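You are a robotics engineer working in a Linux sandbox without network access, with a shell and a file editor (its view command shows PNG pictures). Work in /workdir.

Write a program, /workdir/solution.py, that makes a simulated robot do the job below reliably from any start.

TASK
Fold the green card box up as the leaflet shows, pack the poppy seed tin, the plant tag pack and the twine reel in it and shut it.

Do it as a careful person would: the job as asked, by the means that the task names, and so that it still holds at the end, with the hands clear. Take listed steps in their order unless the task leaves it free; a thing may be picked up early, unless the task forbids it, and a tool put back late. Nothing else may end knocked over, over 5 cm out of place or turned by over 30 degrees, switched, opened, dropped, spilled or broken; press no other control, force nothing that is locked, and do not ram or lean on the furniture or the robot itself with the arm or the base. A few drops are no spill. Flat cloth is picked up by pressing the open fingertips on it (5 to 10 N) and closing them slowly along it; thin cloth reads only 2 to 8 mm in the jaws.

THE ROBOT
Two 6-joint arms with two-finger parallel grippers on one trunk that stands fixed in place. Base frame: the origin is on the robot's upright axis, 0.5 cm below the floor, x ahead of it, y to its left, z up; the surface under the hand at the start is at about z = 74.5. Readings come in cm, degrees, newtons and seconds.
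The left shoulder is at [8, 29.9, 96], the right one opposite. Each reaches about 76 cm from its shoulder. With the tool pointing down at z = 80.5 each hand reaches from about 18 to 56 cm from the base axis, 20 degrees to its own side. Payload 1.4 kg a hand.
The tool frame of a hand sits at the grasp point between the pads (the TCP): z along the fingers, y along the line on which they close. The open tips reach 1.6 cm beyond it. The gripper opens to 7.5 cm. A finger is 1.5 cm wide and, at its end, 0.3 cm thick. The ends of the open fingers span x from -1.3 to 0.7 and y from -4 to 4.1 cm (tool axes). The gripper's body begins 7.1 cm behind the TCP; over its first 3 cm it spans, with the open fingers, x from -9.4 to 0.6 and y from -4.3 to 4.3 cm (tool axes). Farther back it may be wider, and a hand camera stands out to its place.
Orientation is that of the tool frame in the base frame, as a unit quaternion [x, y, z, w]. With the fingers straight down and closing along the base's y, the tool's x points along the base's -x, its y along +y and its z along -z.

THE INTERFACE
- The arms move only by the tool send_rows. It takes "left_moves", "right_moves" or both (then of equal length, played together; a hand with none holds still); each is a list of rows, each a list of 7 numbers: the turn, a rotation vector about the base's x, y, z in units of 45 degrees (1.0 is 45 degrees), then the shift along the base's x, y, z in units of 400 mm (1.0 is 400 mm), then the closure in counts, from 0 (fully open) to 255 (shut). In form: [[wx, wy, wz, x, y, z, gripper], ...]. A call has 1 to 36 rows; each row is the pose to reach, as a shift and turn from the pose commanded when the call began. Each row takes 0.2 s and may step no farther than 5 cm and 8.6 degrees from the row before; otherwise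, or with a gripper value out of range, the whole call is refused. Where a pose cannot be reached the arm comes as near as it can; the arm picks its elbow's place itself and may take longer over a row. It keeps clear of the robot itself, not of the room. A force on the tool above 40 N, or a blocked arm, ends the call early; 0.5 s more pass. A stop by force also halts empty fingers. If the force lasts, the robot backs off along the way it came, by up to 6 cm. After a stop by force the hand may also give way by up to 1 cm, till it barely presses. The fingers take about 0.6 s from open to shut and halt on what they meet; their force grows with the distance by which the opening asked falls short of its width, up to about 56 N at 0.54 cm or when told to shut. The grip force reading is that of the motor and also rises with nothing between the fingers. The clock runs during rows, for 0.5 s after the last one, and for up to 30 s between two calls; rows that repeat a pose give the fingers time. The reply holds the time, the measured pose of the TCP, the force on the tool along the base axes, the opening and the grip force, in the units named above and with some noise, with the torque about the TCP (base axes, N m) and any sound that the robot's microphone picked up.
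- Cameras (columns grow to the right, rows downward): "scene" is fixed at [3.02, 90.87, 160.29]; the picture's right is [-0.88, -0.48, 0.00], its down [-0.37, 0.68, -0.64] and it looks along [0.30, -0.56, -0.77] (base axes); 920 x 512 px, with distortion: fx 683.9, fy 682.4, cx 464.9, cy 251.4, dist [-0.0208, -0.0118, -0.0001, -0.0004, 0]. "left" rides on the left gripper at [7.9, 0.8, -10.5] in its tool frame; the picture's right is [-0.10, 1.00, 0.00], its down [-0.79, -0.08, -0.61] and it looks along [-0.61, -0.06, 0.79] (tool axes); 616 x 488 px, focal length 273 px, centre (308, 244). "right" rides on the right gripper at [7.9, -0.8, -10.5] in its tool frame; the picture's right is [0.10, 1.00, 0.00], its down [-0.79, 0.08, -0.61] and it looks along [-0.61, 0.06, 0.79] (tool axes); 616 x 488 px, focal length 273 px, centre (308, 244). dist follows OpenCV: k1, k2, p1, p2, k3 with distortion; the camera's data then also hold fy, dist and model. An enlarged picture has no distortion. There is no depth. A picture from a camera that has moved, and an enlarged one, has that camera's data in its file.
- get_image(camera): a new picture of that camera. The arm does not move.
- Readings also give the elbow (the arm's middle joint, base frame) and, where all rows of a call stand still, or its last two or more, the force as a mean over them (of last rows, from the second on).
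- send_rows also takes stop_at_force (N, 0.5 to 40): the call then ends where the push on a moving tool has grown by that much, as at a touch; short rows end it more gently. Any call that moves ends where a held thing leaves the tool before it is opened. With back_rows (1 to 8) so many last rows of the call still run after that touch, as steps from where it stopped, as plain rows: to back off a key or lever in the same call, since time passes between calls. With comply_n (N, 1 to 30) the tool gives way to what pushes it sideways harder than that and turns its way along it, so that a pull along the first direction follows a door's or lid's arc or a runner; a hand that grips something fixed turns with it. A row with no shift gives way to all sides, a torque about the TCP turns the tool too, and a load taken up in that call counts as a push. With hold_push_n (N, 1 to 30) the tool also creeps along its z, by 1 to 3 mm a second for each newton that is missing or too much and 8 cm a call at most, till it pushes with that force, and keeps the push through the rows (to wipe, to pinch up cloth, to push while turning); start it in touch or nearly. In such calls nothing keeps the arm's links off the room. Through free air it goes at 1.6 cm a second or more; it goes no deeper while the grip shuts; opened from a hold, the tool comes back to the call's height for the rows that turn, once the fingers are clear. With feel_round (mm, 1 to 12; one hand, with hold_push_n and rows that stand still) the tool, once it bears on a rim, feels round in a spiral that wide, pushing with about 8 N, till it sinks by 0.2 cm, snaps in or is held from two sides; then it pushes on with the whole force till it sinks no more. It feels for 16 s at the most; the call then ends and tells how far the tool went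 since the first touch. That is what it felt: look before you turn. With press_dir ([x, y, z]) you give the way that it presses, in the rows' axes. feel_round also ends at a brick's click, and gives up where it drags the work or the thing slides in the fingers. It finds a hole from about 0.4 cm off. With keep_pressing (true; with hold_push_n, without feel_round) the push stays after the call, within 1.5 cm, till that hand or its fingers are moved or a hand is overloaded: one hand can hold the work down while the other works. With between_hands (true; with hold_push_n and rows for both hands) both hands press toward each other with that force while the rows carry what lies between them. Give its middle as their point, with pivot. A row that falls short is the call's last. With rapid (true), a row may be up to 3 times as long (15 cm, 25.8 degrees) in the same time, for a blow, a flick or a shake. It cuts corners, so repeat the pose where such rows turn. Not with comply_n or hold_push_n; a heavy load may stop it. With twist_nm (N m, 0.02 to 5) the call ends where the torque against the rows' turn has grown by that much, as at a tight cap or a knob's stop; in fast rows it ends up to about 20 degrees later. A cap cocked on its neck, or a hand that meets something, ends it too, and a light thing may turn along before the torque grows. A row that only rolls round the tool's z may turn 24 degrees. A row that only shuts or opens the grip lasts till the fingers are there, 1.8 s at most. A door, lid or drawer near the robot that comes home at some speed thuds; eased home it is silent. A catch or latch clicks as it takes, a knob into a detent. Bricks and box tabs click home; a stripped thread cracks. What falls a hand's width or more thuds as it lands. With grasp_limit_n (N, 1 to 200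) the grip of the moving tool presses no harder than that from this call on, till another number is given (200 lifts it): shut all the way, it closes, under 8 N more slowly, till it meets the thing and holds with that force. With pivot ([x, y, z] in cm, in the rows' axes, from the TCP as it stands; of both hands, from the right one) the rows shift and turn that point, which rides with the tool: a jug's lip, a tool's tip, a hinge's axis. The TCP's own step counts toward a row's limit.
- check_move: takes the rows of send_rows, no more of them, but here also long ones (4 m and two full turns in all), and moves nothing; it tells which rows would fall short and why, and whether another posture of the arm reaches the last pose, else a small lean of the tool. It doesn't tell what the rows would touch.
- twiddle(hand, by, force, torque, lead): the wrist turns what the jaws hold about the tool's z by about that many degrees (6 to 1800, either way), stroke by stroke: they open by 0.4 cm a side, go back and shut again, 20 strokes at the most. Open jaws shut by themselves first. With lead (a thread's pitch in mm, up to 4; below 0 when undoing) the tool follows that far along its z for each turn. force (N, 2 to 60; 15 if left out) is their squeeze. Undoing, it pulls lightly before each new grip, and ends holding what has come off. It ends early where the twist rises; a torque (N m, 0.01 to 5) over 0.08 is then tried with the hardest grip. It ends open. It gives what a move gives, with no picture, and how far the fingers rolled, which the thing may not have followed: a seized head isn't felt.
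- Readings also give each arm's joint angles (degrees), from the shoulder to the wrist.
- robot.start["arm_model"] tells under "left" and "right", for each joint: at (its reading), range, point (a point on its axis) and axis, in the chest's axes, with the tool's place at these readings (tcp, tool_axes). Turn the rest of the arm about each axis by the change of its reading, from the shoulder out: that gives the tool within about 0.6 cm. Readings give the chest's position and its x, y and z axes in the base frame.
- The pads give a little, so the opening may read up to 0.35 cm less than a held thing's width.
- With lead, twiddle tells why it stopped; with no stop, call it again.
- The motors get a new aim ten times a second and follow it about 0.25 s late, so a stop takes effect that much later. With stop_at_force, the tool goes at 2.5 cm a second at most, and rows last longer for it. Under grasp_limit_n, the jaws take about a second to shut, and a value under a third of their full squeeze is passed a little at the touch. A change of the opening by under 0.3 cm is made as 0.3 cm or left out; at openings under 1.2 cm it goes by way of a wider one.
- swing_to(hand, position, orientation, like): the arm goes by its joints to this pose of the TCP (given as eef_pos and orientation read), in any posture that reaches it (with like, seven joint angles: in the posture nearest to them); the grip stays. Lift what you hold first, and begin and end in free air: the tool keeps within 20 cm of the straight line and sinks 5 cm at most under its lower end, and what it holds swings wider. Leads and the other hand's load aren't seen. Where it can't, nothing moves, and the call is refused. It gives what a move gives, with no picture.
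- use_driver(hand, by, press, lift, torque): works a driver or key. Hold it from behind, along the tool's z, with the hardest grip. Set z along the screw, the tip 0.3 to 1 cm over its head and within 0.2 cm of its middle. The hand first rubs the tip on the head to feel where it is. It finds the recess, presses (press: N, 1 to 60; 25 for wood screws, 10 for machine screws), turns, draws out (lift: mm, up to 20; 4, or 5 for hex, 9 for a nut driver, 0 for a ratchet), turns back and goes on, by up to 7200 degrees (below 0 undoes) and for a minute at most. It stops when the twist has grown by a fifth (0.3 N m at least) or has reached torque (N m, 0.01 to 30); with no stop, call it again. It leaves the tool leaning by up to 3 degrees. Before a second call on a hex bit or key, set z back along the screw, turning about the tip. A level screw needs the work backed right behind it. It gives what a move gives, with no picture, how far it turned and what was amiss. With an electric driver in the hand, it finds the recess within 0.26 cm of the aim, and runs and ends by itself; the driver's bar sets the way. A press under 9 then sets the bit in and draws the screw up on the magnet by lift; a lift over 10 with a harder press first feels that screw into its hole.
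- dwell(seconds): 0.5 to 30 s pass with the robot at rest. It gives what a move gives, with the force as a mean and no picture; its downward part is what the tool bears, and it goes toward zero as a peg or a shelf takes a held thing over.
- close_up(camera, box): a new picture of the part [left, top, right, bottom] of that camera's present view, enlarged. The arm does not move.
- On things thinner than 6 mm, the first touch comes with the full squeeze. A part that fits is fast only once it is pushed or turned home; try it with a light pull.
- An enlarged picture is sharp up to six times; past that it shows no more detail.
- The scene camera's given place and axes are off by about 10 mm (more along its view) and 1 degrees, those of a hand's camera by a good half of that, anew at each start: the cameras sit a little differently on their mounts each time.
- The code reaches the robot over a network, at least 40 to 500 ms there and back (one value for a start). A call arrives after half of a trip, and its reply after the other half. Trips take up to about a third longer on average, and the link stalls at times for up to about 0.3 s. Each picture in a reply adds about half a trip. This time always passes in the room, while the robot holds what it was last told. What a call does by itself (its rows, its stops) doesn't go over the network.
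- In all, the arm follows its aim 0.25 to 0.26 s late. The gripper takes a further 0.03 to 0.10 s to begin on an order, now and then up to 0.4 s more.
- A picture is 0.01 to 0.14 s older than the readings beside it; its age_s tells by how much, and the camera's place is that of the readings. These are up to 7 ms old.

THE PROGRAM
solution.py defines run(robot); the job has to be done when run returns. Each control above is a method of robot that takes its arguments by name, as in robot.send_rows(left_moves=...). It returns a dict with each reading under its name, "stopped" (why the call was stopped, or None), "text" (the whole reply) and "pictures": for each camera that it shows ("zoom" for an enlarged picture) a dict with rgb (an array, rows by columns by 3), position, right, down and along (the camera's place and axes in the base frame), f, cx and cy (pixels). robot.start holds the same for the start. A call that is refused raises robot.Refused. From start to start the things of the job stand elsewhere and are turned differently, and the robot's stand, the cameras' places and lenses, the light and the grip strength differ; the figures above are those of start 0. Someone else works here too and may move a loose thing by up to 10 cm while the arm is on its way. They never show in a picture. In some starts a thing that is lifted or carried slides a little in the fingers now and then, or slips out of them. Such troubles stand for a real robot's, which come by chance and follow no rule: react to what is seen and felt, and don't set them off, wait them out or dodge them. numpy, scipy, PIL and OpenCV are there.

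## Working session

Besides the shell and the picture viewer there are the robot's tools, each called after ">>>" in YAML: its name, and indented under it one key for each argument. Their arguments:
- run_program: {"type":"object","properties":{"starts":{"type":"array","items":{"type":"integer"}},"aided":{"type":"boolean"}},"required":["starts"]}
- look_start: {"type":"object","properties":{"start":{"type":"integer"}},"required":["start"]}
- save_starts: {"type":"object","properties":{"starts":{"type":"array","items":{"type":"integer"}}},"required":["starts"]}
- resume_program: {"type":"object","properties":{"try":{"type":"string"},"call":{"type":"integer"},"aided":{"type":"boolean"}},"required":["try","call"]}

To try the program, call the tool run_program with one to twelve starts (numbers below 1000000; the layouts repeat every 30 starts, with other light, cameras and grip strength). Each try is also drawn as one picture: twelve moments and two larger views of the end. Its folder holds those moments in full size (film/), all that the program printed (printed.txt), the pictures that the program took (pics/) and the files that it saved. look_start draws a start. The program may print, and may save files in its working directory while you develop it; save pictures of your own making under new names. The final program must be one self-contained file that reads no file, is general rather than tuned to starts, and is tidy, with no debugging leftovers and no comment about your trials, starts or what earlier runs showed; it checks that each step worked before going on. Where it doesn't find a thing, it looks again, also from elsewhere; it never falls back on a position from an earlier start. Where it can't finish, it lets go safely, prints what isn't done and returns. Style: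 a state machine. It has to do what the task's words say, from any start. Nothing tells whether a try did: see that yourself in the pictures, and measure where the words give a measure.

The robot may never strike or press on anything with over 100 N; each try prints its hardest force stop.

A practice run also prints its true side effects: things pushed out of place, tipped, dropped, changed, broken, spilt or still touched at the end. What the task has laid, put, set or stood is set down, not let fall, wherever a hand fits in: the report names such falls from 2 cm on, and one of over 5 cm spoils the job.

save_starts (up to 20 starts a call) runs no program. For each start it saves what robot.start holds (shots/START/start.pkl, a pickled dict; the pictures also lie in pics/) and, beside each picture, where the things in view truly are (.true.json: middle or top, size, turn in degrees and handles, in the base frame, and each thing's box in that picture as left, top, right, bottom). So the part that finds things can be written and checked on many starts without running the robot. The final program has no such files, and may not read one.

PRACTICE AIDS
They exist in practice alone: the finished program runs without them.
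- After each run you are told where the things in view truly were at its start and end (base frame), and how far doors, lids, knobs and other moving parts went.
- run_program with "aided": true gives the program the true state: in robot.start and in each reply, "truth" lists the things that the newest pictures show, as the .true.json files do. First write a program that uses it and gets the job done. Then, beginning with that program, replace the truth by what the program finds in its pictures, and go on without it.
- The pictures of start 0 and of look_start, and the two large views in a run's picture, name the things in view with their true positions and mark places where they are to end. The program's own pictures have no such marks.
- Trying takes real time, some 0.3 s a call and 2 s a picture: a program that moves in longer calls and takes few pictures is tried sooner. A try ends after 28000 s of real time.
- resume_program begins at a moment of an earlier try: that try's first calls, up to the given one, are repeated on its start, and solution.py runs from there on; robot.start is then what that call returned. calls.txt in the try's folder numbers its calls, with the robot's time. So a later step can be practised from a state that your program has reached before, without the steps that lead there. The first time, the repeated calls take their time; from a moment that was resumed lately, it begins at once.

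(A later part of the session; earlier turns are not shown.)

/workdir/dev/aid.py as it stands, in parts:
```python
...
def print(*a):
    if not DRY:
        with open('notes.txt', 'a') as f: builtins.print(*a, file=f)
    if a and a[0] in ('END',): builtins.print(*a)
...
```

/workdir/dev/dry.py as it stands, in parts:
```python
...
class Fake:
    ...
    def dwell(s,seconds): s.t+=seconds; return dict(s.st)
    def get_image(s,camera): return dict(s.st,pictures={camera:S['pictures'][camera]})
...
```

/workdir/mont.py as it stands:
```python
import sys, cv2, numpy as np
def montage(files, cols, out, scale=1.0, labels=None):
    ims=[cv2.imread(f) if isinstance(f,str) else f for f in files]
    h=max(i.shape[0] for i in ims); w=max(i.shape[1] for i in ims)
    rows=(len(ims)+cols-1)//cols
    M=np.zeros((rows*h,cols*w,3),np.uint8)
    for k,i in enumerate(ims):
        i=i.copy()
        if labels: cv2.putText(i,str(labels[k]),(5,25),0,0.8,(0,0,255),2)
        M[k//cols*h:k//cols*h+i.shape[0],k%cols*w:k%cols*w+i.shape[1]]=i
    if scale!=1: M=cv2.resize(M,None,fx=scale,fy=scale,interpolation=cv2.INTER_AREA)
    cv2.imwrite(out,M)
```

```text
recover: the way is not free: right hand would fall short: row 2, 3 (row 2: the arm would meet the other arm; short by 0.6 cm and 0.0 degrees; another posture of the arm reaches the last pose)

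start 126: the program ran to its end; ended at 1017 s after 765 calls; force stops 0; side effects: none; picture: runs/112_start126/film.png
truly, at the start (base frame, cm): green card box middle [37.8, 21.5, 74.8], turned -105.0 degrees; poppy seed tin middle [25.2, -8.9, 76.1], turned -89.0 degrees; green card box inside top [37.9, 21.4, 75.0], turned -105.0 degrees; plant tag pack middle [33.5, -8.8, 76.0], turned -85.0 degrees; twine reel middle [41.8, -8.7, 76.1], turned -89.0 degrees; moisture meter middle [16.1, -61.8, 91.6], turned 91.0 degrees; green card box front wall middle [29.1, 23.9, 74.8], turned to -0.0 degrees (shut 90.0, open 0.0); green card box wall top middle [26.5, 24.6, 74.8], turned to -0.0 degrees (shut 90.0, open 0.0); green card box right side middle [34.6, 9.9, 74.8], turned to 0.0 degrees (shut 90.0, open 0.0); green card box right front ear middle [25.7, 12.4, 74.8], turned to -0.0 degrees (shut 90.0, open 0.0); green card box inner wall middle [23.9, 25.3, 74.8], turned to 0.0 degrees (shut 90.0, open 0.0); green card box back wall middle [46.5, 19.1, 74.8], turned to -0.0 degrees (shut 90.0, open 0.0); green card box left side middle [41.0, 33.1, 74.8], turned to 0.0 degrees (shut 90.0, open 0.0); green card box right back ear middle [43.2, 7.5, 74.8], turned to 0.0 degrees (shut 90.0, open 0.0); green card box left front ear middle [32.0, 35.5, 74.8], turned to -0.0 degrees (shut 90.0, open 0.0); seedling tray middle [43.2, -65.7, 94.2], turned 91.0 degrees
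truly, at the end (base frame, cm): green card box inside top [37.8, 11.7, 75.0], turned -89.0 degrees; green card box left side middle [37.4, 21.3, 77.2], turned to 91.5 degrees (shut 90.0, open 0.0); green card box left lid wing middle [37.9, 20.8, 77.5], turned to 93.1 degrees (shut 90.0, open 0.0); moisture meter middle [16.1, -61.8, 91.6], turned 91.0 degrees; green card box wall top middle [31.3, 11.5, 79.6], turned to 88.4 degrees (shut 90.0, open 0.0); green card box lid middle [38.3, 11.7, 79.2], turned to 95.3 degrees (shut 90.0, open 0.0); green card box front wall middle [31.0, 11.5, 77.2], turned to 89.4 degrees (shut 90.0, open 0.0); green card box lid flap middle [32.1, 11.5, 77.0], turned to 84.4 degrees (shut 90.0, open 0.0); green card box back wall middle [44.4, 11.8, 77.2], turned to 87.5 degrees (shut 90.0, open 0.0); goods tray middle [33.6, -8.7, 75.3], turned -89.0 degrees; seedling tray middle [43.2, -65.7, 94.2], turned 91.0 degrees; green card box right side middle [37.9, 2.0, 77.2], turned to 89.8 degrees (shut 90.0, open 0.0); seed box leaflet middle [63.8, 53.9, 88.0], turned -103.0 degrees
truly, parts that move: green card box front wall turns from 90 (shut) to 0 (open) degrees: -0 at the start, -0 to 90.6 on the way, 89.4 at the end; green card box wall top turns from 90 (shut) to 0 (open) degrees: -0 at the start, -0 to 98.3 on the way, 88.4 at the end; green card box right side turns from 90 (shut) to 0 (open) degrees: 0 at the start, 0 to 140.3 on the way, 89.8 at the end; green card box right front ear turns from 90 (shut) to 0 (open) degrees: -0 at the start, -12.2 to 115.9 on the way, 89.6 at the end; green card box inner wall turns from 90 (shut) to 0 (open) degrees: 0 at the start, 0 to 110.2 on the way, 90.8 at the end; green card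 box back wall turns from 90 (shut) to 0 (open) degrees: -0 at the start, -0.7 to 90.6 on the way, 87.5 at the end; green card box left side turns from 90 (shut) to 0 (open) degrees: 0 at the start, 0 to 143.4 on the way, 91.5 at the end; green card box right back ear turns from 90 (shut) to 0 (open) degrees: 0 at the start, -12.2 to 161.9 on the way, 89.5 at the end

start 127: the program ran to its end; ended at 1187 s after 780 calls; force stops 0; side effects: none; picture: runs/112_start127/film.png
truly, at the start (base frame, cm): green card box middle [50.1, 26.8, 74.4], turned -94.0 degrees; poppy seed tin middle [41.1, -3.1, 75.6], turned -86.0 degrees; green card box inside top [50.3, 26.8, 74.5], turned -94.0 degrees; plant tag pack middle [49.0, -2.5, 75.5], turned -82.0 degrees; twine reel middle [56.9, -1.9, 75.7], turned -86.0 degrees; moisture meter middle [34.9, -56.4, 91.3], turned 94.0 degrees; green card box inner wall middle [35.8, 27.7, 74.4], turned to 0.0 degrees (shut 90.0, open 0.0); green card box wall top middle [38.4, 27.6, 74.4], turned to -0.0 degrees (shut 90.0, open 0.0); green card box front wall middle [41.1, 27.4, 74.4], turned to -0.0 degrees (shut 90.0, open 0.0); seedling tray middle [62.2, -58.7, 93.7], turned 94.0 degrees; copper watering jug middle [14.2, -64.3, 96.5], turned -66.0 degrees; green card box right front ear middle [40.0, 15.4, 74.4], turned to -0.0 degrees (shut 90.0, open 0.0); green card box left front ear middle [41.7, 39.4, 74.4], turned to -0.0 degrees (shut 90.0, open 0.0); green card box right side middle [49.3, 14.8, 74.4], turned to 0.0 degrees (shut 90.0, open 0.0); green card box left side middle [50.9, 38.8, 74.4], turned to 0.0 degrees (shut 90.0, open 0.0); green card box back wall middle [59.1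, 26.2, 74.4], turned to -0.0 degrees (shut 90.0, open 0.0)
truly, at the end (base frame, cm): moisture meter middle [34.9, -56.4, 91.3], turned 94.0 degrees; green card box left side middle [37.5, 27.8, 76.8], turned to 91.0 degrees (shut 90.0, open 0.0); green card box left lid wing middle [38.0, 27.3, 77.0], turned to 92.6 degrees (shut 90.0, open 0.0); green card box wall top middle [31.4, 18.0, 79.1], turned to 88.5 degrees (shut 90.0, open 0.0); green card box lid middle [38.5, 18.2, 78.8], turned to 95.5 degrees (shut 90.0, open 0.0); green card box front wall middle [31.1, 18.0, 76.8], turned to 89.4 degrees (shut 90.0, open 0.0); green card box inner wall middle [31.8, 18.0, 76.8], turned to 90.6 degrees (shut 90.0, open 0.0); green card box lid flap middle [32.2, 18.0, 76.5], turned to 84.1 degrees (shut 90.0, open 0.0); green card box back wall middle [44.5, 18.3, 76.8], turned to 87.5 degrees (shut 90.0, open 0.0); green card box right side middle [38.0, 8.5, 76.8], turned to 89.8 degrees (shut 90.0, open 0.0); copper watering jug middle [14.2, -64.3, 96.5], turned -66.0 degrees; goods tray middle [49.1, -2.5, 74.8], turned -86.0 degrees; seedling tray middle [62.2, -58.7, 93.7], turned 94.0 degrees
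truly, parts that move: green card box inner wall turns from 90 (shut) to 0 (open) degrees: 0 at the start, 0 to 110.4 on the way, 90.6 at the end; green card box wall top turns from 90 (shut) to 0 (open) degrees: -0 at the start, -0 to 98.5 on the way, 88.5 at the end; green card box front wall turns from 90 (shut) to 0 (open) degrees: -0 at the start, -0 to 90.6 on the way, 89.4 at the end; green card box right front ear turns from 90 (shut) to 0 (open) degrees: -0 at the start, -9.2 to 111.3 on the way, 89.6 at the end; green card box left front ear turns from 90 (shut) to 0 (open) degrees: -0 at the start, -18.1 to 125.2 on the way, 89.6 at the end; green card box right side turns from 90 (shut) to 0 (open) degrees: 0 at the start, 0 to 138.9 on the way, 89.8 at the end; green card box left side turns from 90 (shut) to 0 (open) degrees: 0 at the start, 0 to 142.6 on the way, 91 at the end; green card box back wall turns from 90 (shut) to 0 (open) degrees: -0 at the start, -0.8 to 90.6 on the way, 87.5 at the end

start 128: the program ran to its end; ended at 1188 s after 761 calls; force stops 0; side effects: none; picture: runs/112_start128/film.png
truly, at the start (base frame, cm): green card box middle [49.3, 24.3, 73.5], turned -87.0 degrees; poppy seed tin middle [41.2, -2.2, 74.7], turned -87.0 degrees; green card box inside top [49.5, 24.4, 73.6], turned -87.0 degrees; plant tag pack middle [49.3, -1.7, 74.7], turned -83.0 degrees; twine reel middle [57.3, -1.2, 74.7], turned -87.0 degrees; green card box inner wall middle [35.0, 23.5, 73.5], turned to 0.0 degrees (shut 90.0, open 0.0); green card box wall top middle [37.6, 23.7, 73.5], turned to -0.0 degrees (shut 90.0, open 0.0); green card box front wall middle [40.3, 23.8, 73.5], turned to -0.0 degrees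 (shut 90.0, open 0.0); goods tray middle [49.3, -1.7, 73.9], turned -87.0 degrees; green card box right front ear middle [40.8, 11.8, 73.5], turned to -0.0 degrees (shut 90.0, open 0.0); green card box left front ear middle [39.4, 35.8, 73.5], turned to -0.0 degrees (shut 90.0, open 0.0); green card box right side middle [50.0, 12.3, 73.5], turned to 0.0 degrees (shut 90.0, open 0.0); green card box left side middle [48.6, 36.3, 73.5], turned to 0.0 degrees (shut 90.0, open 0.0); green card box back wall middle [58.3, 24.9, 73.5], turned to -0.0 degrees (shut 90.0, open 0.0); green card box right back ear middle [58.9, 12.9, 73.5], turned to 0.0 degrees (shut 90.0, open 0.0); green card box left back ear middle [57.6, 36.8, 73.5], turned to 0.0 degrees (shut 90.0, open 0.0)
truly, at the end (base frame, cm): moisture meter middle [34.3, -55.4, 90.3], turned 93.0 degrees; green card box left side middle [36.9, 28.4, 75.8], turned to 91.0 degrees (shut 90.0, open 0.0); green card box left lid wing middle [37.5, 27.9, 76.1], turned to 93.0 degrees (shut 90.0, open 0.0); green card box wall top middle [30.8, 18.7, 78.2], turned to 90.5 degrees (shut 90.0, open 0.0); green card box lid middle [37.9, 18.8, 77.8], turned to 95.5 degrees (shut 90.0, open 0.0); green card box front wall middle [30.5, 18.7, 75.8], turned to 89.4 degrees (shut 90.0, open 0.0); green card box lid flap middle [31.6, 18.7, 75.6], turned to 84.1 degrees (shut 90.0, open 0.0); green card box back wall middle [43.9, 19.0, 75.8], turned to 87.5 degrees (shut 90.0, open 0.0); green card box right lid wing middle [37.9, 9.6, 76.1], turned to 90.3 degrees (shut 90.0, open 0.0); green card box right side middle [37.4, 9.2, 75.8], turned to 89.8 degrees (shut 90.0, open 0.0); copper watering jug middle [13.5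, -62.9, 95.6], turned -67.0 degrees; seedling tray middle [61.5, -58.1, 92.8], turned 93.0 degrees; goods tray middle [49.4, -1.7, 73.9], turned -87.0 degrees
truly, parts that move: green card box inner wall turns from 90 (shut) to 0 (open) degrees: 0 at the start, 0 to 109.5 on the way, 88.6 at the end; green card box wall top turns from 90 (shut) to 0 (open) degrees: -0 at the start, -0 to 98.5 on the way, 90.5 at the end; green card box front wall turns from 90 (shut) to 0 (open) degrees: -0 at the start, -0 to 90.6 on the way, 89.4 at the end; green card box right front ear turns from 90 (shut) to 0 (open) degrees: -0 at the start, -5.8 to 113.6 on the way, 89.6 at the end; green card box left front ear turns from 90 (shut) to 0 (open) degrees: -0 at the start, -25.3 to 128.4 on the way, 89.6 at the end; green card box right side turns from 90 (shut) to 0 (open) degrees: 0 at the start, 0 to 137.3 on the way, 89.8 at the end; green card box left side turns from 90 (shut) to 0 (open) degrees: 0 at the start, 0 to 145.2 on the way, 91 at the end; green card box back wall turns from 90 (shut) to 0 (open) degrees: -0 at the start, -0.8 to 90.6 on the way, 87.5 at the end

start 129: the program ran to its end; ended at 1241 s after 881 calls; force stops 1, the hardest at 40 N; side effects: none; picture: runs/112_start129/film.png
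truly, at the start (base frame, cm): green card box middle [38.9, 20.1, 73.6], turned -96.0 degrees; poppy seed tin middle [29.4, -10.0, 74.8], turned -86.0 degrees; green card box inside top [39.1, 20.1, 73.7], turned -96.0 degrees; plant tag pack middle [37.5, -9.4, 74.7], turned -82.0 degrees; twine reel middle [45.6, -8.9, 74.8], turned -86.0 degrees; goods tray middle [37.5, -9.4, 74.0], turned -86.0 degrees; green card box wall top middle [27.2, 21.2, 73.6], turned to -0.0 degrees (shut 90.0, open 0.0); green card box front wall middle [29.9, 21.0, 73.6], turned to -0.0 degrees (shut 90.0, open 0.0); green card box inner wall middle [24.6, 21.5, 73.6], turned to 0.0 degrees (shut 90.0, open 0.0); green card box right front ear middle [28.5, 9.0, 73.6], turned to -0.0 degrees (shut 90.0, open 0.0); green card box right side middle [37.7, 8.1, 73.6], turned to 0.0 degrees (shut 90.0, open 0.0); green card box left front ear middle [30.9, 32.9, 73.6], turned to -0.0 degrees (shut 90.0, open 0.0); green card box right back ear middle [46.7, 7.3, 73.6], turned to 0.0 degrees (shut 90.0, open 0.0); green card box left side middle [40.1, 32.0, 73.6], turned to 0.0 degrees (shut 90.0, open 0.0); green card box back wall middle [47.9, 19.2, 73.6], turned to -0.0 degrees (shut 90.0, open 0.0); green card box left back ear middle [49.0, 31.2, 73.6], turned to 0.0 degrees (shut 90.0, open 0.0)
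truly, at the end (base frame, cm): green card box left side middle [38.6, 21.6, 75.9], turned to 90.8 degrees (shut 90.0, open 0.0); green card box left lid wing middle [39.1, 21.1, 76.2], turned to 93.4 degrees (shut 90.0, open 0.0); green card box wall top middle [32.4, 11.9, 78.3], turned to 84.9 degrees (shut 90.0, open 0.0); green card box lid middle [39.5, 12.0, 77.9], turned to 95.5 degrees (shut 90.0, open 0.0); green card box inner wall middle [32.8, 11.9, 76.0], turned to 94.2 degrees (shut 90.0, open 0.0); green card box front wall middle [32.1, 11.9, 75.9], turned to 89.4 degrees (shut 90.0, open 0.0); green card box lid flap middle [33.2, 11.9, 75.7], turned to 84.1 degrees (shut 90.0, open 0.0); green card box back wall middle [45.5, 12.1, 75.9], turned to 87.5 degrees (shut 90.0, open 0.0); goods tray middle [37.5, -9.4, 74.0], turned -86.0 degrees; green card box right side middle [38.9, 2.3, 75.9], turned to 89.8 degrees (shut 90.0, open 0.0); seed box leaflet middle [58.0, 56.5, 86.7], turned -85.0 degrees; seedling tray middle [50.4, -65.7, 92.6], turned 94.0 degrees
truly, parts that move: green card box wall top turns from 90 (shut) to 0 (open) degrees: -0 at the start, -0 to 98.2 on the way, 84.9 at the end; green card box front wall turns from 90 (shut) to 0 (open) degrees: -0 at the start, -0 to 90.6 on the way, 89.4 at the end; green card box inner wall turns from 90 (shut) to 0 (open) degrees: 0 at the start, 0 to 110.8 on the way, 94.2 at the end; green card box right front ear turns from 90 (shut) to 0 (open) degrees: -0 at the start, -13.8 to 119.6 on the way, 89.6 at the end; green card box right side turns from 90 (shut) to 0 (open) degrees: 0 at the start, 0 to 141.1 on the way, 89.8 at the end; green card box left front ear turns from 90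 (shut) to 0 (open) degrees: -0 at the start, -17.7 to 134.1 on the way, 89.6 at the end; green card box right back ear turns from 90 (shut) to 0 (open) degrees: 0 at the start, -13.8 to 158.9 on the way, 89.5 at the end; green card box left side turns from 90 (shut) to 0 (open) degrees: 0 at the start, 0 to 142.5 on the way, 90.8 at the end
pack_reel: the fingers have not got hold of the twine reel

start 130: the program ran to its end; ended at 967 s after 748 calls; force stops 0; side effects: none; picture: runs/112_start130/film.png
truly, at the start (base frame, cm): green card box middle [40.0, 11.5, 73.4], turned -95.0 degrees; poppy seed tin middle [27.7, -17.3, 74.6], turned -86.0 degrees; green card box inside top [40.2, 11.5, 73.6], turned -95.0 degrees; plant tag pack middle [36.4, -16.7, 74.5], turned -82.0 degrees; twine reel middle [45.1, -16.1, 74.7], turned -86.0 degrees; goods tray middle [36.4, -16.7, 73.9], turned -86.0 degrees; green card box inner wall middle [25.7, 12.8, 73.4], turned to 0.0 degrees (shut 90.0, open 0.0); green card box wall top middle [28.3, 12.6, 73.4], turned to -0.0 degrees (shut 90.0, open 0.0); green card box front wall middle [31.0, 12.3, 73.4], turned to -0.0 degrees (shut 90.0, open 0.0); green card box right side middle [38.9, -0.5, 73.4], turned to 0.0 degrees (shut 90.0, open 0.0); green card box right front ear middle [29.7, 0.4, 73.4], turned to -0.0 degrees (shut 90.0, open 0.0); green card box right back ear middle [47.8, -1.3, 73.4], turned to 0.0 degrees (shut 90.0, open 0.0); green card box left front ear middle [31.9, 24.3, 73.4], turned to -0.0 degrees (shut 90.0, open 0.0); green card box left side middle [41.1, 23.4, 73.4], turned to 0.0 degrees (shut 90.0, open 0.0); green card box right lid wing middle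 [56.7, -1.1, 73.4], turned to 0.0 degrees (shut 90.0, open 0.0); green card box back wall middle [49.0, 10.6, 73.4], turned to -0.0 degrees (shut 90.0, open 0.0)
truly, at the end (base frame, cm): green card box left side middle [38.4, 20.9, 75.8], turned to 90.8 degrees (shut 90.0, open 0.0); green card box left lid wing middle [38.8, 20.3, 76.1], turned to 93.2 degrees (shut 90.0, open 0.0); green card box wall top middle [31.9, 11.3, 78.1], turned to 92.5 degrees (shut 90.0, open 0.0); goods tray middle [36.4, -16.7, 73.9], turned -86.0 degrees; green card box lid middle [39.0, 11.2, 77.8], turned to 95.0 degrees (shut 90.0, open 0.0); green card box front wall middle [31.6, 11.3, 75.8], turned to 89.4 degrees (shut 90.0, open 0.0); green card box inner wall middle [32.3, 11.3, 75.8], turned to 86.7 degrees (shut 90.0, open 0.0); green card box lid flap middle [32.8, 11.3, 75.7], turned to 84.7 degrees (shut 90.0, open 0.0); moisture meter middle [22.1, -70.6, 90.3], turned 94.0 degrees; green card box back wall middle [45.1, 11.2, 75.8], turned to 87.5 degrees (shut 90.0, open 0.0); green card box right side middle [38.2, 1.6, 75.8], turned to 89.7 degrees (shut 90.0, open 0.0); seed box leaflet middle [64.0, 49.3, 86.5], turned -84.0 degrees
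truly, parts that move: green card box inner wall turns from 90 (shut) to 0 (open) degrees: 0 at the start, 0 to 108.9 on the way, 86.7 at the end; green card box wall top turns from 90 (shut) to 0 (open) degrees: -0 at the start, -0 to 98.3 on the way, 92.5 at the end; green card box front wall turns from 90 (shut) to 0 (open) degrees: -0 at the start, -0 to 90.6 on the way, 89.4 at the end; green card box right side turns from 90 (shut) to 0 (open) degrees: 0 at the start, 0 to 137.8 on the way, 89.7 at the end; green card box right front ear turns from 90 (shut) to 0 (open) degrees: -0 at the start, -6.9 to 121 on the way, 89.6 at the end; green card box right back ear turns from 90 (shut) to 0 (open) degrees: 0 at the start, -6.9 to 161.2 on the way, 89.4 at the end; green card box left front ear turns from 90 (shut) to 0 (open) degrees: -0 at the start, -14 to 120.1 on the way, 89.6 at the end; green card box left side turns from 90 (shut) to 0 (open) degrees: 0 at the start, 0 to 141.2 on the way, 90.8 at the end

start 131: the program ran to its end; ended at 1247 s after 757 calls; force stops 0; side effects: none; picture: runs/112_start131/film.png
truly, at the start (base frame, cm): green card box middle [40.2, 14.0, 73.9], turned -86.0 degrees; poppy seed tin middle [32.4, -12.6, 75.1], turned -86.0 degrees; green card box inside top [40.3, 14.1, 74.1], turned -86.0 degrees; plant tag pack middle [40.5, -12.0, 75.0], turned -82.0 degrees; twine reel middle [48.6, -11.4, 75.2], turned -86.0 degrees; green card box front wall middle [31.2, 13.4, 73.9], turned to -0.0 degrees (shut 90.0, open 0.0); green card box left front ear middle [30.1, 25.3, 73.9], turned to -0.0 degrees (shut 90.0, open 0.0); green card box wall top middle [28.5, 13.2, 73.9], turned to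 -0.0 degrees (shut 90.0, open 0.0); green card box left side middle [39.3, 26.0, 73.9], turned to 0.0 degrees (shut 90.0, open 0.0); green card box inner wall middle [25.8, 13.0, 73.9], turned to 0.0 degrees (shut 90.0, open 0.0); green card box back wall middle [49.2, 14.7, 73.9], turned to -0.0 degrees (shut 90.0, open 0.0); green card box left back ear middle [48.2, 26.6, 73.9], turned to 0.0 degrees (shut 90.0, open 0.0); green card box right front ear middle [31.8, 1.4, 73.9], turned to -0.0 degrees (shut 90.0, open 0.0); green card box right side middle [41.0, 2.1, 73.9], turned to 0.0 degrees (shut 90.0, open 0.0); goods tray middle [40.5, -12.0, 74.3], turned -86.0 degrees; green card box right back ear middle [50.0, 2.7, 73.9], turned to 0.0 degrees (shut 90.0, open 0.0)
truly, at the end (base frame, cm): green card box middle [38.6, 11.5, 73.9], turned -89.0 degrees; green card box inside top [38.7, 11.5, 74.1], turned -89.0 degrees; green card box left side middle [38.5, 21.1, 76.3], turned to 91.2 degrees (shut 90.0, open 0.0); green card box left lid wing middle [39.0, 20.7, 76.5], turned to 92.4 degrees (shut 90.0, open 0.0); moisture meter middle [26.4, -65.9, 90.7], turned 94.0 degrees; green card box wall top middle [32.2, 11.5, 78.6], turned to 90.8 degrees (shut 90.0, open 0.0); green card box lid middle [39.3, 11.5, 78.3], turned to 95.5 degrees (shut 90.0, open 0.0); green card box front wall middle [31.9, 11.5, 76.3], turned to 89.4 degrees (shut 90.0, open 0.0); green card box lid flap middle [33.1, 11.5, 76.1], turned to 84.1 degrees (shut 90.0, open 0.0); goods tray middle [40.5, -12.0, 74.3], turned -86.0 degrees; green card box back wall middle [45.3, 11.6, 76.3], turned to 87.5 degrees (shut 90.0, open 0.0); green card box right side middle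 [38.7, 1.9, 76.3], turned to 89.8 degrees (shut 90.0, open 0.0); seed box leaflet middle [63.5, 51.4, 87.0], turned -88.0 degrees; seedling tray middle [53.6, -68.2, 93.5], turned 94.0 degrees
truly, parts that move: green card box front wall turns from 90 (shut) to 0 (open) degrees: -0 at the start, -0 to 90.6 on the way, 89.4 at the end; green card box left front ear turns from 90 (shut) to 0 (open) degrees: -0 at the start, -13.9 to 127.8 on the way, 89.6 at the end; green card box wall top turns from 90 (shut) to 0 (open) degrees: -0 at the start, -0 to 98.2 on the way, 90.8 at the end; green card box left side turns from 90 (shut) to 0 (open) degrees: 0 at the start, 0 to 141.2 on the way, 91.2 at the end; green card box inner wall turns from 90 (shut) to 0 (open) degrees: 0 at the start, 0 to 110 on the way, 88.4 at the end; green card box back wall turns from 90 (shut) to 0 (open) degrees: -0 at the start, -0.7 to 90.6 on the way, 87.5 at the end; green card box left back ear turns from 90 (shut) to 0 (open) degrees: 0 at the start, -13.9 to 155.7 on the way, 89.5 at the end; green card box right front ear turns from 90 (shut) to 0 (open) degrees: -0 at the start, -9.2 to 114.3 on the way, 89.6 at the end

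start 132: the program ran to its end; ended at 708 s after 638 calls; force stops 0; side effects: none; picture: runs/112_start132/film.png
truly, at the start (base frame, cm): green card box middle [47.4, 20.6, 73.6], turned -107.0 degrees; poppy seed tin middle [33.6, -9.4, 74.9], turned -90.0 degrees; green card box inside top [47.5, 20.5, 73.8], turned -107.0 degrees; plant tag pack middle [42.4, -9.4, 74.8], turned -86.0 degrees; twine reel middle [51.1, -9.3, 74.9], turned -90.0 degrees; goods tray middle [42.4, -9.4, 74.1], turned -90.0 degrees; green card box right front ear middle [35.0, 11.8, 73.6], turned to -0.0 degrees (shut 90.0, open 0.0); green card box inner wall middle [33.6, 24.8, 73.6], turned to 0.0 degrees (shut 90.0, open 0.0); green card box wall top middle [36.2, 24.0, 73.6], turned to -0.0 degrees (shut 90.0, open 0.0); green card box right side middle [43.9, 9.1, 73.6], turned to 0.0 degrees (shut 90.0, open 0.0); green card box front wall middle [38.7, 23.2, 73.6], turned to -0.0 degrees (shut 90.0, open 0.0); green card box right back ear middle [52.4, 6.5, 73.6], turned to 0.0 degrees (shut 90.0, open 0.0); green card box left front ear middle [42.0, 34.7, 73.6], turned to -0.0 degrees (shut 90.0, open 0.0); green card box left side middle [50.9, 32.1, 73.6], turned to 0.0 degrees (shut 90.0, open 0.0); green card box right lid wing middle [61.2, 4.9, 73.6], turned to 0.0 degrees (shut 90.0, open 0.0); green card box back wall middle [56.0, 17.9, 73.6], turned to -0.0 degrees (shut 90.0, open 0.0)
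truly, at the end (base frame, cm): green card box middle [33.7, 15.6, 73.6], turned -134.0 degrees; poppy seed tin middle [33.6, -9.4, 74.9], turned -90.0 degrees; green card box inside top [33.8, 15.5, 73.8], turned -134.0 degrees; plant tag pack middle [42.4, -9.4, 74.8], turned -86.0 degrees; twine reel middle [51.1, -9.3, 74.9], turned -90.0 degrees; green card box right lid wing middle [37.6, -3.4, 79.8], turned to 0.4 degrees (shut 90.0, open 0.0); goods tray middle [42.4, -9.4, 74.1], turned -90.0 degrees; green card box right back ear middle [33.4, 6.1, 76.0], turned to 87.7 degrees (shut 90.0, open 0.0); green card box lid middle [45.0, 4.7, 79.6], turned to -1.1 degrees (shut 90.0, open 0.0); green card box lid flap middle [49.9, 0.0, 84.0], turned to 0.3 degrees (shut 90.0, open 0.0); green card box right side middle [27.0, 8.6, 76.0], turned to 89.4 degrees (shut 90.0, open 0.0); green card box back wall middle [39.9, 9.6, 74.9], turned to 34.0 degrees (shut 90.0, open 0.0); moisture meter middle [24.6, -62.2, 90.5], turned 90.0 degrees; green card box left lid wing middle [50.8, 11.8, 81.2], turned to 94.7 degrees (shut 90.0, open 0.0); green card box left back ear middle [43.0, 16.3, 75.9], turned to 90.5 degrees (shut 90.0, open 0.0); green card box wall top middle [29.1, 20.0, 78.3], turned to 92.2 degrees (shut 90.0, open 0.0)
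truly, parts that move: green card box right front ear turns from 90 (shut) to 0 (open) degrees: -0 at the start, -8.2 to 113.2 on the way, 89.6 at the end; green card box inner wall turns from 90 (shut) to 0 (open) degrees: 0 at the start, 0 to 109.8 on the way, 87 at the end; green card box wall top turns from 90 (shut) to 0 (open) degrees: -0 at the start, -0 to 98.3 on the way, 92.2 at the end; green card box right side turns from 90 (shut) to 0 (open) degrees: 0 at the start, 0 to 138.4 on the way, 89.4 at the end; green card box front wall turns from 90 (shut) to 0 (open) degrees: -0 at the start, -0 to 90.6 on the way, 89.4 at the end; green card box right back ear turns from 90 (shut) to 0 (open) degrees: 0 at the start, -8.2 to 153.8 on the way, 87.7 at the end; green card box left front ear turns from 90 (shut) to 0 (open) degrees: -0 at the start, -12.2 to 132.6 on the way, 89.6 at the end; green card box left side turns from 90 (shut) to 0 (open) degrees: 0 at the start, 0 to 140.3 on the way, 91.2 at the end
 not free: left hand would fall short: row 2, 3, 4, 5, 6, 7, 8, 9, 10, 11 (row 2: the arm would meet the robot's body; short by 1.7 cm and 2.0 degrees; no clear posture reaches the last pose from here; it does with the tool turned by [-7.0, 9.0, -10.0] degrees about the base axes)
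recover: the way is not free: left hand would fall short: row 2, 3, 4, 5, 6, 7, 8, 9, 10, 11 (row 2: the arm would meet the robot's body; short by 1.7 cm and 2.0 degrees; no clear posture reaches the last pose from here; it does with the tool turned by [-7.0, 9.0, -10.0] degrees about the base axes)
recover: the way is not free: left hand would fall short: row 2, 3, 4, 5, 6, 7, 8, 9, 10, 11 (row 2: the arm would meet the robot's body; short by 1.7 cm and 2.0 degrees; no clear posture reaches the last pose from here; it does with the tool turned by [-7.0, 9.0, -10.0] degrees about the base axes)
recover: the way is not free: left hand would fall short: row 2, 3, 4, 5, 6, 7, 8, 9, 10, 11 (row 2: the arm would meet the robot's body; short by 1.7 cm and 2.0 degrees; no clear posture reaches the last pose from here; it does with the tool turned by [-7.0, 9.0, -10.0] degrees about the base axes)
recover: the way is not free: left hand would fall short: row 2, 3, 4, 5, 6, 7, 8, 9, 10, 11 (row 2: the arm would meet the robot's body; short by 1.7 cm and 2.0 degrees; no clear posture reaches the last pose from here; it does with the tool turned by [-7.0, 9.0, -10.0] degrees about the base axes)
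recover: the way is not free: left hand would fall short: row 2, 3, 4, 5, 6, 7, 8, 9, 10, 11 (row 2: the arm would meet the robot's body; short by 1.7 cm and 2.0 degrees; no clear posture reaches the last pose from here; it does with the tool turned by [-7.0, 9.0, -10.0] degrees about the base axes)
recover: the way is not free: left hand would fall short: row 2, 3, 4, 5, 6, 7, 8, 9, 10, 11 (row 2: the arm would meet the robot's body; short by 1.7 cm and 2.0 degrees; no clear posture reaches the last pose from here; it does with the tool turned by [-7.0, 9.0, -10.0] degrees about the base axes)
recover: the way is not free: left hand would fall short: row 2, 3, 4, 5, 6, 7, 8, 9, 10, 11 (row 2: the arm would meet the robot's body; short by 1.7 cm and 2.0 degrees; no clear posture reaches the last pose from here; it does with the tool turned by [-7.0, 9.0, -10.0] degrees about the base axes)
Not done: fold up the box, pack the poppy seed tin, pack the plant tag pack, pack the twine reel, shut the box

start 133: the program ran to its end; ended at 1006 s after 760 calls; force stops 0; side effects: none; picture: runs/112_start133/film.png
truly, at the start (base frame, cm): green card box middle [48.3, 27.3, 74.4], turned -101.0 degrees; poppy seed tin middle [35.2, -4.3, 75.5], turned -83.0 degrees; green card box inside top [48.5, 27.3, 74.6], turned -101.0 degrees; plant tag pack middle [44.1, -3.3, 75.5], turned -79.0 degrees; twine reel middle [53.0, -2.2, 75.7], turned -83.0 degrees; moisture meter middle [33.1, -56.7, 91.2], turned 96.0 degrees; green card box inner wall middle [34.2, 30.1, 74.4], turned to 0.0 degrees (shut 90.0, open 0.0); green card box wall top middle [36.8, 29.6, 74.4], turned to -0.0 degrees (shut 90.0, open 0.0); green card box right front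 ear middle [36.9, 17.3, 74.4], turned to -0.0 degrees (shut 90.0, open 0.0); green card box front wall middle [39.5, 29.1, 74.4], turned to -0.0 degrees (shut 90.0, open 0.0); green card box right side middle [46.0, 15.5, 74.4], turned to 0.0 degrees (shut 90.0, open 0.0); green card box left front ear middle [41.6, 40.9, 74.4], turned to -0.0 degrees (shut 90.0, open 0.0); seedling tray middle [60.4, -58.2, 93.9], turned 96.0 degrees; green card box left side middle [50.6, 39.1, 74.4], turned to 0.0 degrees (shut 90.0, open 0.0); green card box right back ear middle [54.8, 13.8, 74.4], turned to 0.0 degrees (shut 90.0, open 0.0); green card box back wall middle [57.2, 25.6, 74.4], turned to -0.0 degrees (shut 90.0, open 0.0)
truly, at the end (base frame, cm): green card box inside top [37.8, 18.1, 74.6], turned -90.0 degrees; moisture meter middle [33.1, -56.7, 91.2], turned 96.0 degrees; green card box left side middle [37.6, 27.7, 76.8], turned to 91.2 degrees (shut 90.0, open 0.0); green card box left lid wing middle [38.1, 27.2, 77.0], turned to 92.7 degrees (shut 90.0, open 0.0); green card box wall top middle [31.3, 18.1, 79.1], turned to 89.5 degrees (shut 90.0, open 0.0); green card box lid middle [38.3, 18.1, 78.8], turned to 95.5 degrees (shut 90.0, open 0.0); green card box front wall middle [30.9, 18.1, 76.8], turned to 89.4 degrees (shut 90.0, open 0.0); green card box lid flap middle [32.1, 18.1, 76.5], turned to 84.1 degrees (shut 90.0, open 0.0); green card box back wall middle [44.4, 18.2, 76.8], turned to 87.5 degrees (shut 90.0, open 0.0); green card box right side middle [37.7, 8.4, 76.8], turned to 89.8 degrees (shut 90.0, open 0.0); copper watering jug middle [12.6, -65.1, 96.5], turned -64.0 degrees; goods tray middle [44.1, -3.3, 74.9], turned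 -83.0 degrees; seedling tray middle [60.4, -58.2, 93.9], turned 96.0 degrees
truly, parts that move: green card box inner wall turns from 90 (shut) to 0 (open) degrees: 0 at the start, 0 to 109.3 on the way, 89.6 at the end; green card box wall top turns from 90 (shut) to 0 (open) degrees: -0 at the start, -0 to 98.2 on the way, 89.5 at the end; green card box right front ear turns from 90 (shut) to 0 (open) degrees: -0 at the start, -10.8 to 112.3 on the way, 89.6 at the end; green card box front wall turns from 90 (shut) to 0 (open) degrees: -0 at the start, -0 to 90.6 on the way, 89.4 at the end; green card box right side turns from 90 (shut) to 0 (open) degrees: 0 at the start, 0 to 139.7 on the way, 89.8 at the end; green card box left front ear turns from 90 (shut) to 0 (open) degrees: -0 at the start, -14.6 to 127 on the way, 89.6 at the end; green card box left side turns from 90 (shut) to 0 (open) degrees: 0 at the start, 0 to 141.5 on the way, 91.2 at the end; green card box right back ear turns from 90 (shut) to 0 (open) degrees: 0 at the start, -10.8 to 152.3 on the way, 90.1 at the end

start 134: the program ran to its end; ended at 989 s after 779 calls; force stops 0; side effects: none; picture: runs/112_start134/film.png
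truly, at the start (base frame, cm): green card box middle [44.4, 12.4, 73.2], turned -91.0 degrees; poppy seed tin middle [33.7, -16.6, 74.4], turned -86.0 degrees; green card box inside top [44.5, 12.4, 73.4], turned -91.0 degrees; plant tag pack middle [42.7, -16.0, 74.4], turned -82.0 degrees; twine reel middle [51.8, -15.3, 74.6], turned -86.0 degrees; green card box front wall middle [35.3, 12.5, 73.2], turned to -0.0 degrees (shut 90.0, open 0.0); green card box wall top middle [32.7, 12.6, 73.2], turned to -0.0 degrees (shut 90.0, open 0.0); green card box left front ear middle [35.3, 24.5, 73.2], turned to -0.0 degrees (shut 90.0, open 0.0); green card box inner wall middle [30.0, 12.6, 73.2], turned to 0.0 degrees (shut 90.0, open 0.0); goods tray middle [42.7, -16.0, 73.7], turned -86.0 degrees; green card box left side middle [44.5, 24.4, 73.2], turned to 0.0 degrees (shut 90.0, open 0.0); green card box right front ear middle [35.0, 0.5, 73.2], turned to -0.0 degrees (shut 90.0, open 0.0); green card box back wall middle [53.4, 12.3, 73.2], turned to -0.0 degrees (shut 90.0, open 0.0); green card box left back ear middle [53.5, 24.3, 73.2], turned to 0.0 degrees (shut 90.0, open 0.0); green card box right side middle [44.2, 0.4, 73.2], turned to 0.0 degrees (shut 90.0, open 0.0); green card box right back ear middle [53.2, 0.3, 73.2], turned to 0.0 degrees (shut 90.0, open 0.0)
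truly, at the end (base frame, cm): green card box inside top [39.1, 12.3, 73.4], turned -88.0 degrees; green card box left side middle [38.6, 21.9, 75.6], turned to 90.9 degrees (shut 90.0, open 0.0); green card box left lid wing middle [39.1, 21.4, 76.0], turned to 93.1 degrees (shut 90.0, open 0.0); green card box wall top middle [32.6, 12.1, 78.0], turned to 84.0 degrees (shut 90.0, open 0.0); green card box lid middle [39.6, 12.3, 77.7], turned to 94.5 degrees (shut 90.0, open 0.0); green card box inner wall middle [33.0, 12.1, 75.7], turned to 95.1 degrees (shut 90.0, open 0.0); green card box front wall middle [32.3, 12.1, 75.6], turned to 89.4 degrees (shut 90.0, open 0.0); green card box lid flap middle [33.4, 12.1, 75.6], turned to 85.1 degrees (shut 90.0, open 0.0); goods tray middle [42.8, -16.0, 73.7], turned -86.0 degrees; green card box back wall middle [45.7, 12.5, 75.6], turned to 87.5 degrees (shut 90.0, open 0.0); green card box right lid wing middle [39.7, 3.2, 76.0], turned to 90.8 degrees (shut 90.0, open 0.0); green card box right side middle [39.3, 2.7, 75.6], turned to 89.7 degrees (shut 90.0, open 0.0); seed box leaflet middle [68.3, 45.8, 86.3], turned -67.0 degrees
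truly, parts that move: green card box front wall turns from 90 (shut) to 0 (open) degrees: -0 at the start, -0 to 90.6 on the way, 89.4 at the end; green card box wall top turns from 90 (shut) to 0 (open) degrees: -0 at the start, -0 to 98.2 on the way, 84 at the end; green card box left front ear turns from 90 (shut) to 0 (open) degrees: -0 at the start, -8.5 to 123.7 on the way, 89.6 at the end; green card box inner wall turns from 90 (shut) to 0 (open) degrees: 0 at the start, 0 to 110.3 on the way, 95.1 at the end; green card box left side turns from 90 (shut) to 0 (open) degrees: 0 at the start, 0 to 138.6 on the way, 90.9 at the end; green card box right front ear turns from 90 (shut) to 0 (open) degrees: -0 at the start, -13.6 to 113.7 on the way, 89.6 at the end; green card box back wall turns from 90 (shut) to 0 (open) degrees: -0 at the start, -0.8 to 90.6 on the way, 87.5 at the end; green card box left back ear turns from 90 (shut) to 0 (open) degrees: 0 at the start, -8.5 to 155.8 on the way, 89.5 at the end
```

```bash
cd /workdir; cut -c1-330 runs/112_start132/printed.txt | head -5; grep -n "" runs/112_start132/calls.txt | sed -n '505,560p' | cut -c1-170; cat runs/112_start129/printed.txt
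```

```text
right_wing: the fingers have not got hold of the card
recover: the way is not free: left hand would fall short: row 2, 3, 4, 5, 6, 7, 8, 9, 10, 11 (row 2: the arm would meet the robot's body; short by 1.7 cm and 2.0 degrees; no clear posture reaches the last pose from here; it does with the tool turned by [-7.0, 9.0, -10.0] degrees about the base axes)
recover: the way is not free: left hand would fall short: row 2, 3, 4, 5, 6, 7, 8, 9, 10, 11 (row 2: the arm would meet the robot's body; short by 1.7 cm and 2.0 degrees; no clear posture reaches the last pose from here; it does with the tool turned by [-7.0, 9.0, -10.0] degrees about the base axes)
recover: the way is not free: left hand would fall short: row 2, 3, 4, 5, 6, 7, 8, 9, 10, 11 (row 2: the arm would meet the robot's body; short by 1.7 cm and 2.0 degrees; no clear posture reaches the last pose from here; it does with the tool turned by [-7.0, 9.0, -10.0] degrees about the base axes)
recover: the way is not free: left hand would fall short: row 2, 3, 4, 5, 6, 7, 8, 9, 10, 11 (row 2: the arm would meet the robot's body; short by 1.7 cm and 2.0 degrees; no clear posture reaches the last pose from here; it does with the tool turned by [-7.0, 9.0, -10.0] degrees about the base axes)
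505:505 647.1 s send_rows
506:506 647.2 s check_move
507:507 649.8 s send_rows
508:508 650.0 s get_image
509:509 650.1 s get_image
510:510 650.8 s check_move
511:511 653.6 s send_rows
512:512 653.7 s check_move
513:513 659.6 s send_rows
514:514 659.7 s check_move
515:515 661.1 s send_rows
516:516 661.3 s check_move
517:517 663.7 s send_rows
518:518 663.9 s check_move
519:519 666.9 s send_rows
520:520 667.0 s check_move
521:521 669.6 s send_rows
522:522 669.8 s get_image
523:523 670.0 s get_image
524:524 670.6 s check_move
525:525 673.4 s send_rows
526:526 673.6 s check_move
527:527 679.1 s send_rows
528:528 680.2 s dwell
529:529 680.4 s check_move
530:530 680.5 s check_move
531:531 680.6 s check_move
532:532 680.7 s check_move
533:533 680.9 s check_move
534:534 681.0 s check_move
535:535 682.1 s dwell
536:536 682.2 s check_move
537:537 682.4 s check_move
538:538 682.5 s check_move
539:539 682.6 s check_move
540:540 682.7 s check_move
541:541 682.9 s check_move
542:542 684.0 s dwell
543:543 684.1 s check_move
544:544 684.2 s check_move
545:545 684.4 s check_move
546:546 684.5 s check_move
547:547 684.6 s check_move
548:548 684.7 s check_move
549:549 685.9 s dwell
550:550 686.0 s check_move
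551:551 686.1 s check_move
552:552 686.2 s check_move
553:553 686.4 s check_move
554:554 686.5 s check_move
555:555 686.6 s check_move
556:556 687.7 s dwell
557:557 687.9 s check_move
558:558 688.0 s check_move
559:559 688.1 s check_move
560:560 688.2 s check_move
pack_reel: the fingers have not got hold of the twine reel
```

View /workdir/runs/112_start132/film.png

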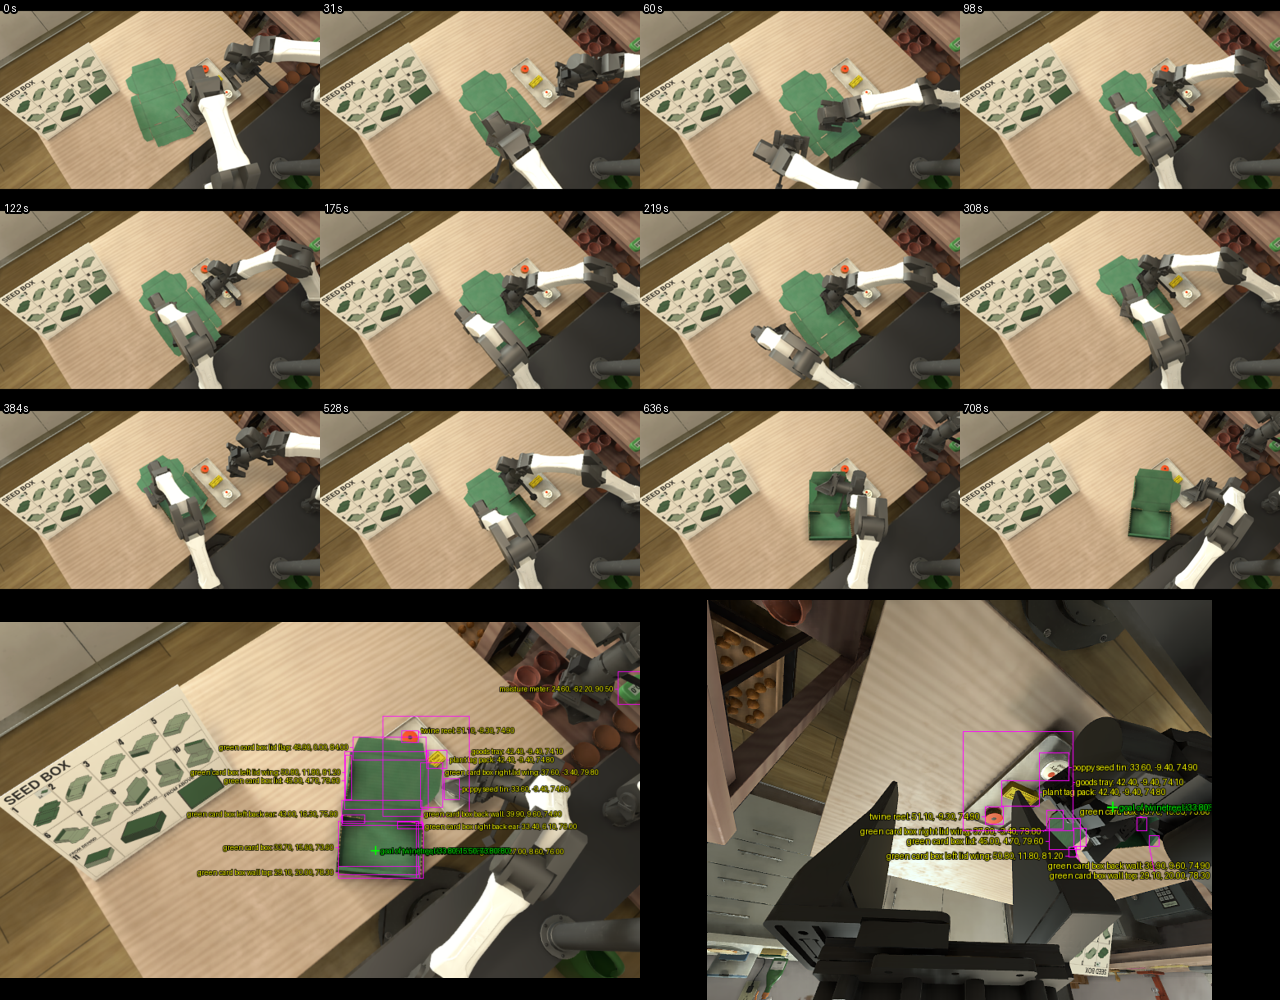

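```bash
cd /workdir; sed -n '455,528p' runs/112_start132/calls.txt | awk '{printf "%s:%s:%s  ", $1,$2,substr($4,1,5)} END {print ""}'; ls runs/112_start132/ runs/112_start132/film; ls runs/112_start132/pics | tail -12; cat pk.py
```

```text
455:531.7:get_i  456:532.1:check  457:533.7:send_  458:533.9:check  459:537.3:send_  460:537.4:check  461:544.3:send_  462:544.4:check  463:551.5:send_  464:551.6:check  465:555.2:send_  466:561.8:dwell  467:562.0:check  468:569.1:send_  469:569.2:check  470:571.9:send_  471:572.0:check  472:575.8:send_  473:576.0:check  474:578.6:send_  475:578.7:get_i  476:578.9:get_i  477:579.6:check  478:582.2:send_  479:582.3:check  480:589.8:send_  481:589.9:check  482:591.9:send_  483:592.1:check  484:594.5:send_  485:594.6:check  486:598.9:send_  487:599.0:check  488:601.4:send_  489:601.6:get_i  490:601.8:get_i  491:602.4:check  492:605.0:send_  493:605.2:check  494:613.0:send_  495:613.1:check  496:614.0:send_  497:614.1:check  498:619.9:send_  499:635.6:dwell  500:635.7:check  501:640.9:send_  502:641.1:check  503:643.7:send_  504:643.8:check  505:647.1:send_  506:647.2:check  507:649.8:send_  508:650.0:get_i  509:650.1:get_i  510:650.8:check  511:653.6:send_  512:653.7:check  513:659.6:send_  514:659.7:check  515:661.1:send_  516:661.3:check  517:663.7:send_  518:663.9:check  519:666.9:send_  520:667.0:check  521:669.6:send_  522:669.8:get_i  523:670.0:get_i  524:670.6:check  525:673.4:send_  526:673.6:check  527:679.1:send_  528:680.2:dwell  
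runs/112_start132/:
calls.txt
film
film.png
pics
printed.txt
solution.py

runs/112_start132/film:
00_0s.png
01_31s.png
02_60s.png
03_98s.png
04_122s.png
05_175s.png
06_219s.png
07_308s.png
08_384s.png
09_528s.png
10_636s.png
11_708s.png
536_left.json
536_left.png
537_right.json
537_right.png
556_left.json
556_left.png
557_right.json
557_right.png
571_left.json
571_left.png
572_right.json
572_right.png
"""pk.py RUN_startN n,n,n cols scale: montage by picture number"""
import sys,glob
from mont import *
d='runs/'+sys.argv[1]
sel=[glob.glob(d+'/pics/%03d_*.png'%int(n))[0] for n in sys.argv[2].split(',')]
montage(sel,int(sys.argv[3]),'m.png',float(sys.argv[4]),[x.split('/')[-1][:-4] for x in sel])
```

```bash
cd /workdir; cat > solution.py <<'E'
def run(robot):
    r = robot.start
    print({k: v for k, v in r.items() if k.startswith('left')})
    print(r.get('text','')[-300:])
    for c in ('left','scene'): r = robot.get_image(camera=c)
    r = robot.dwell(seconds=1.0)
    print(r['left_opening'], r['left_gripper_force'])
E
```

```text
(no output)
```

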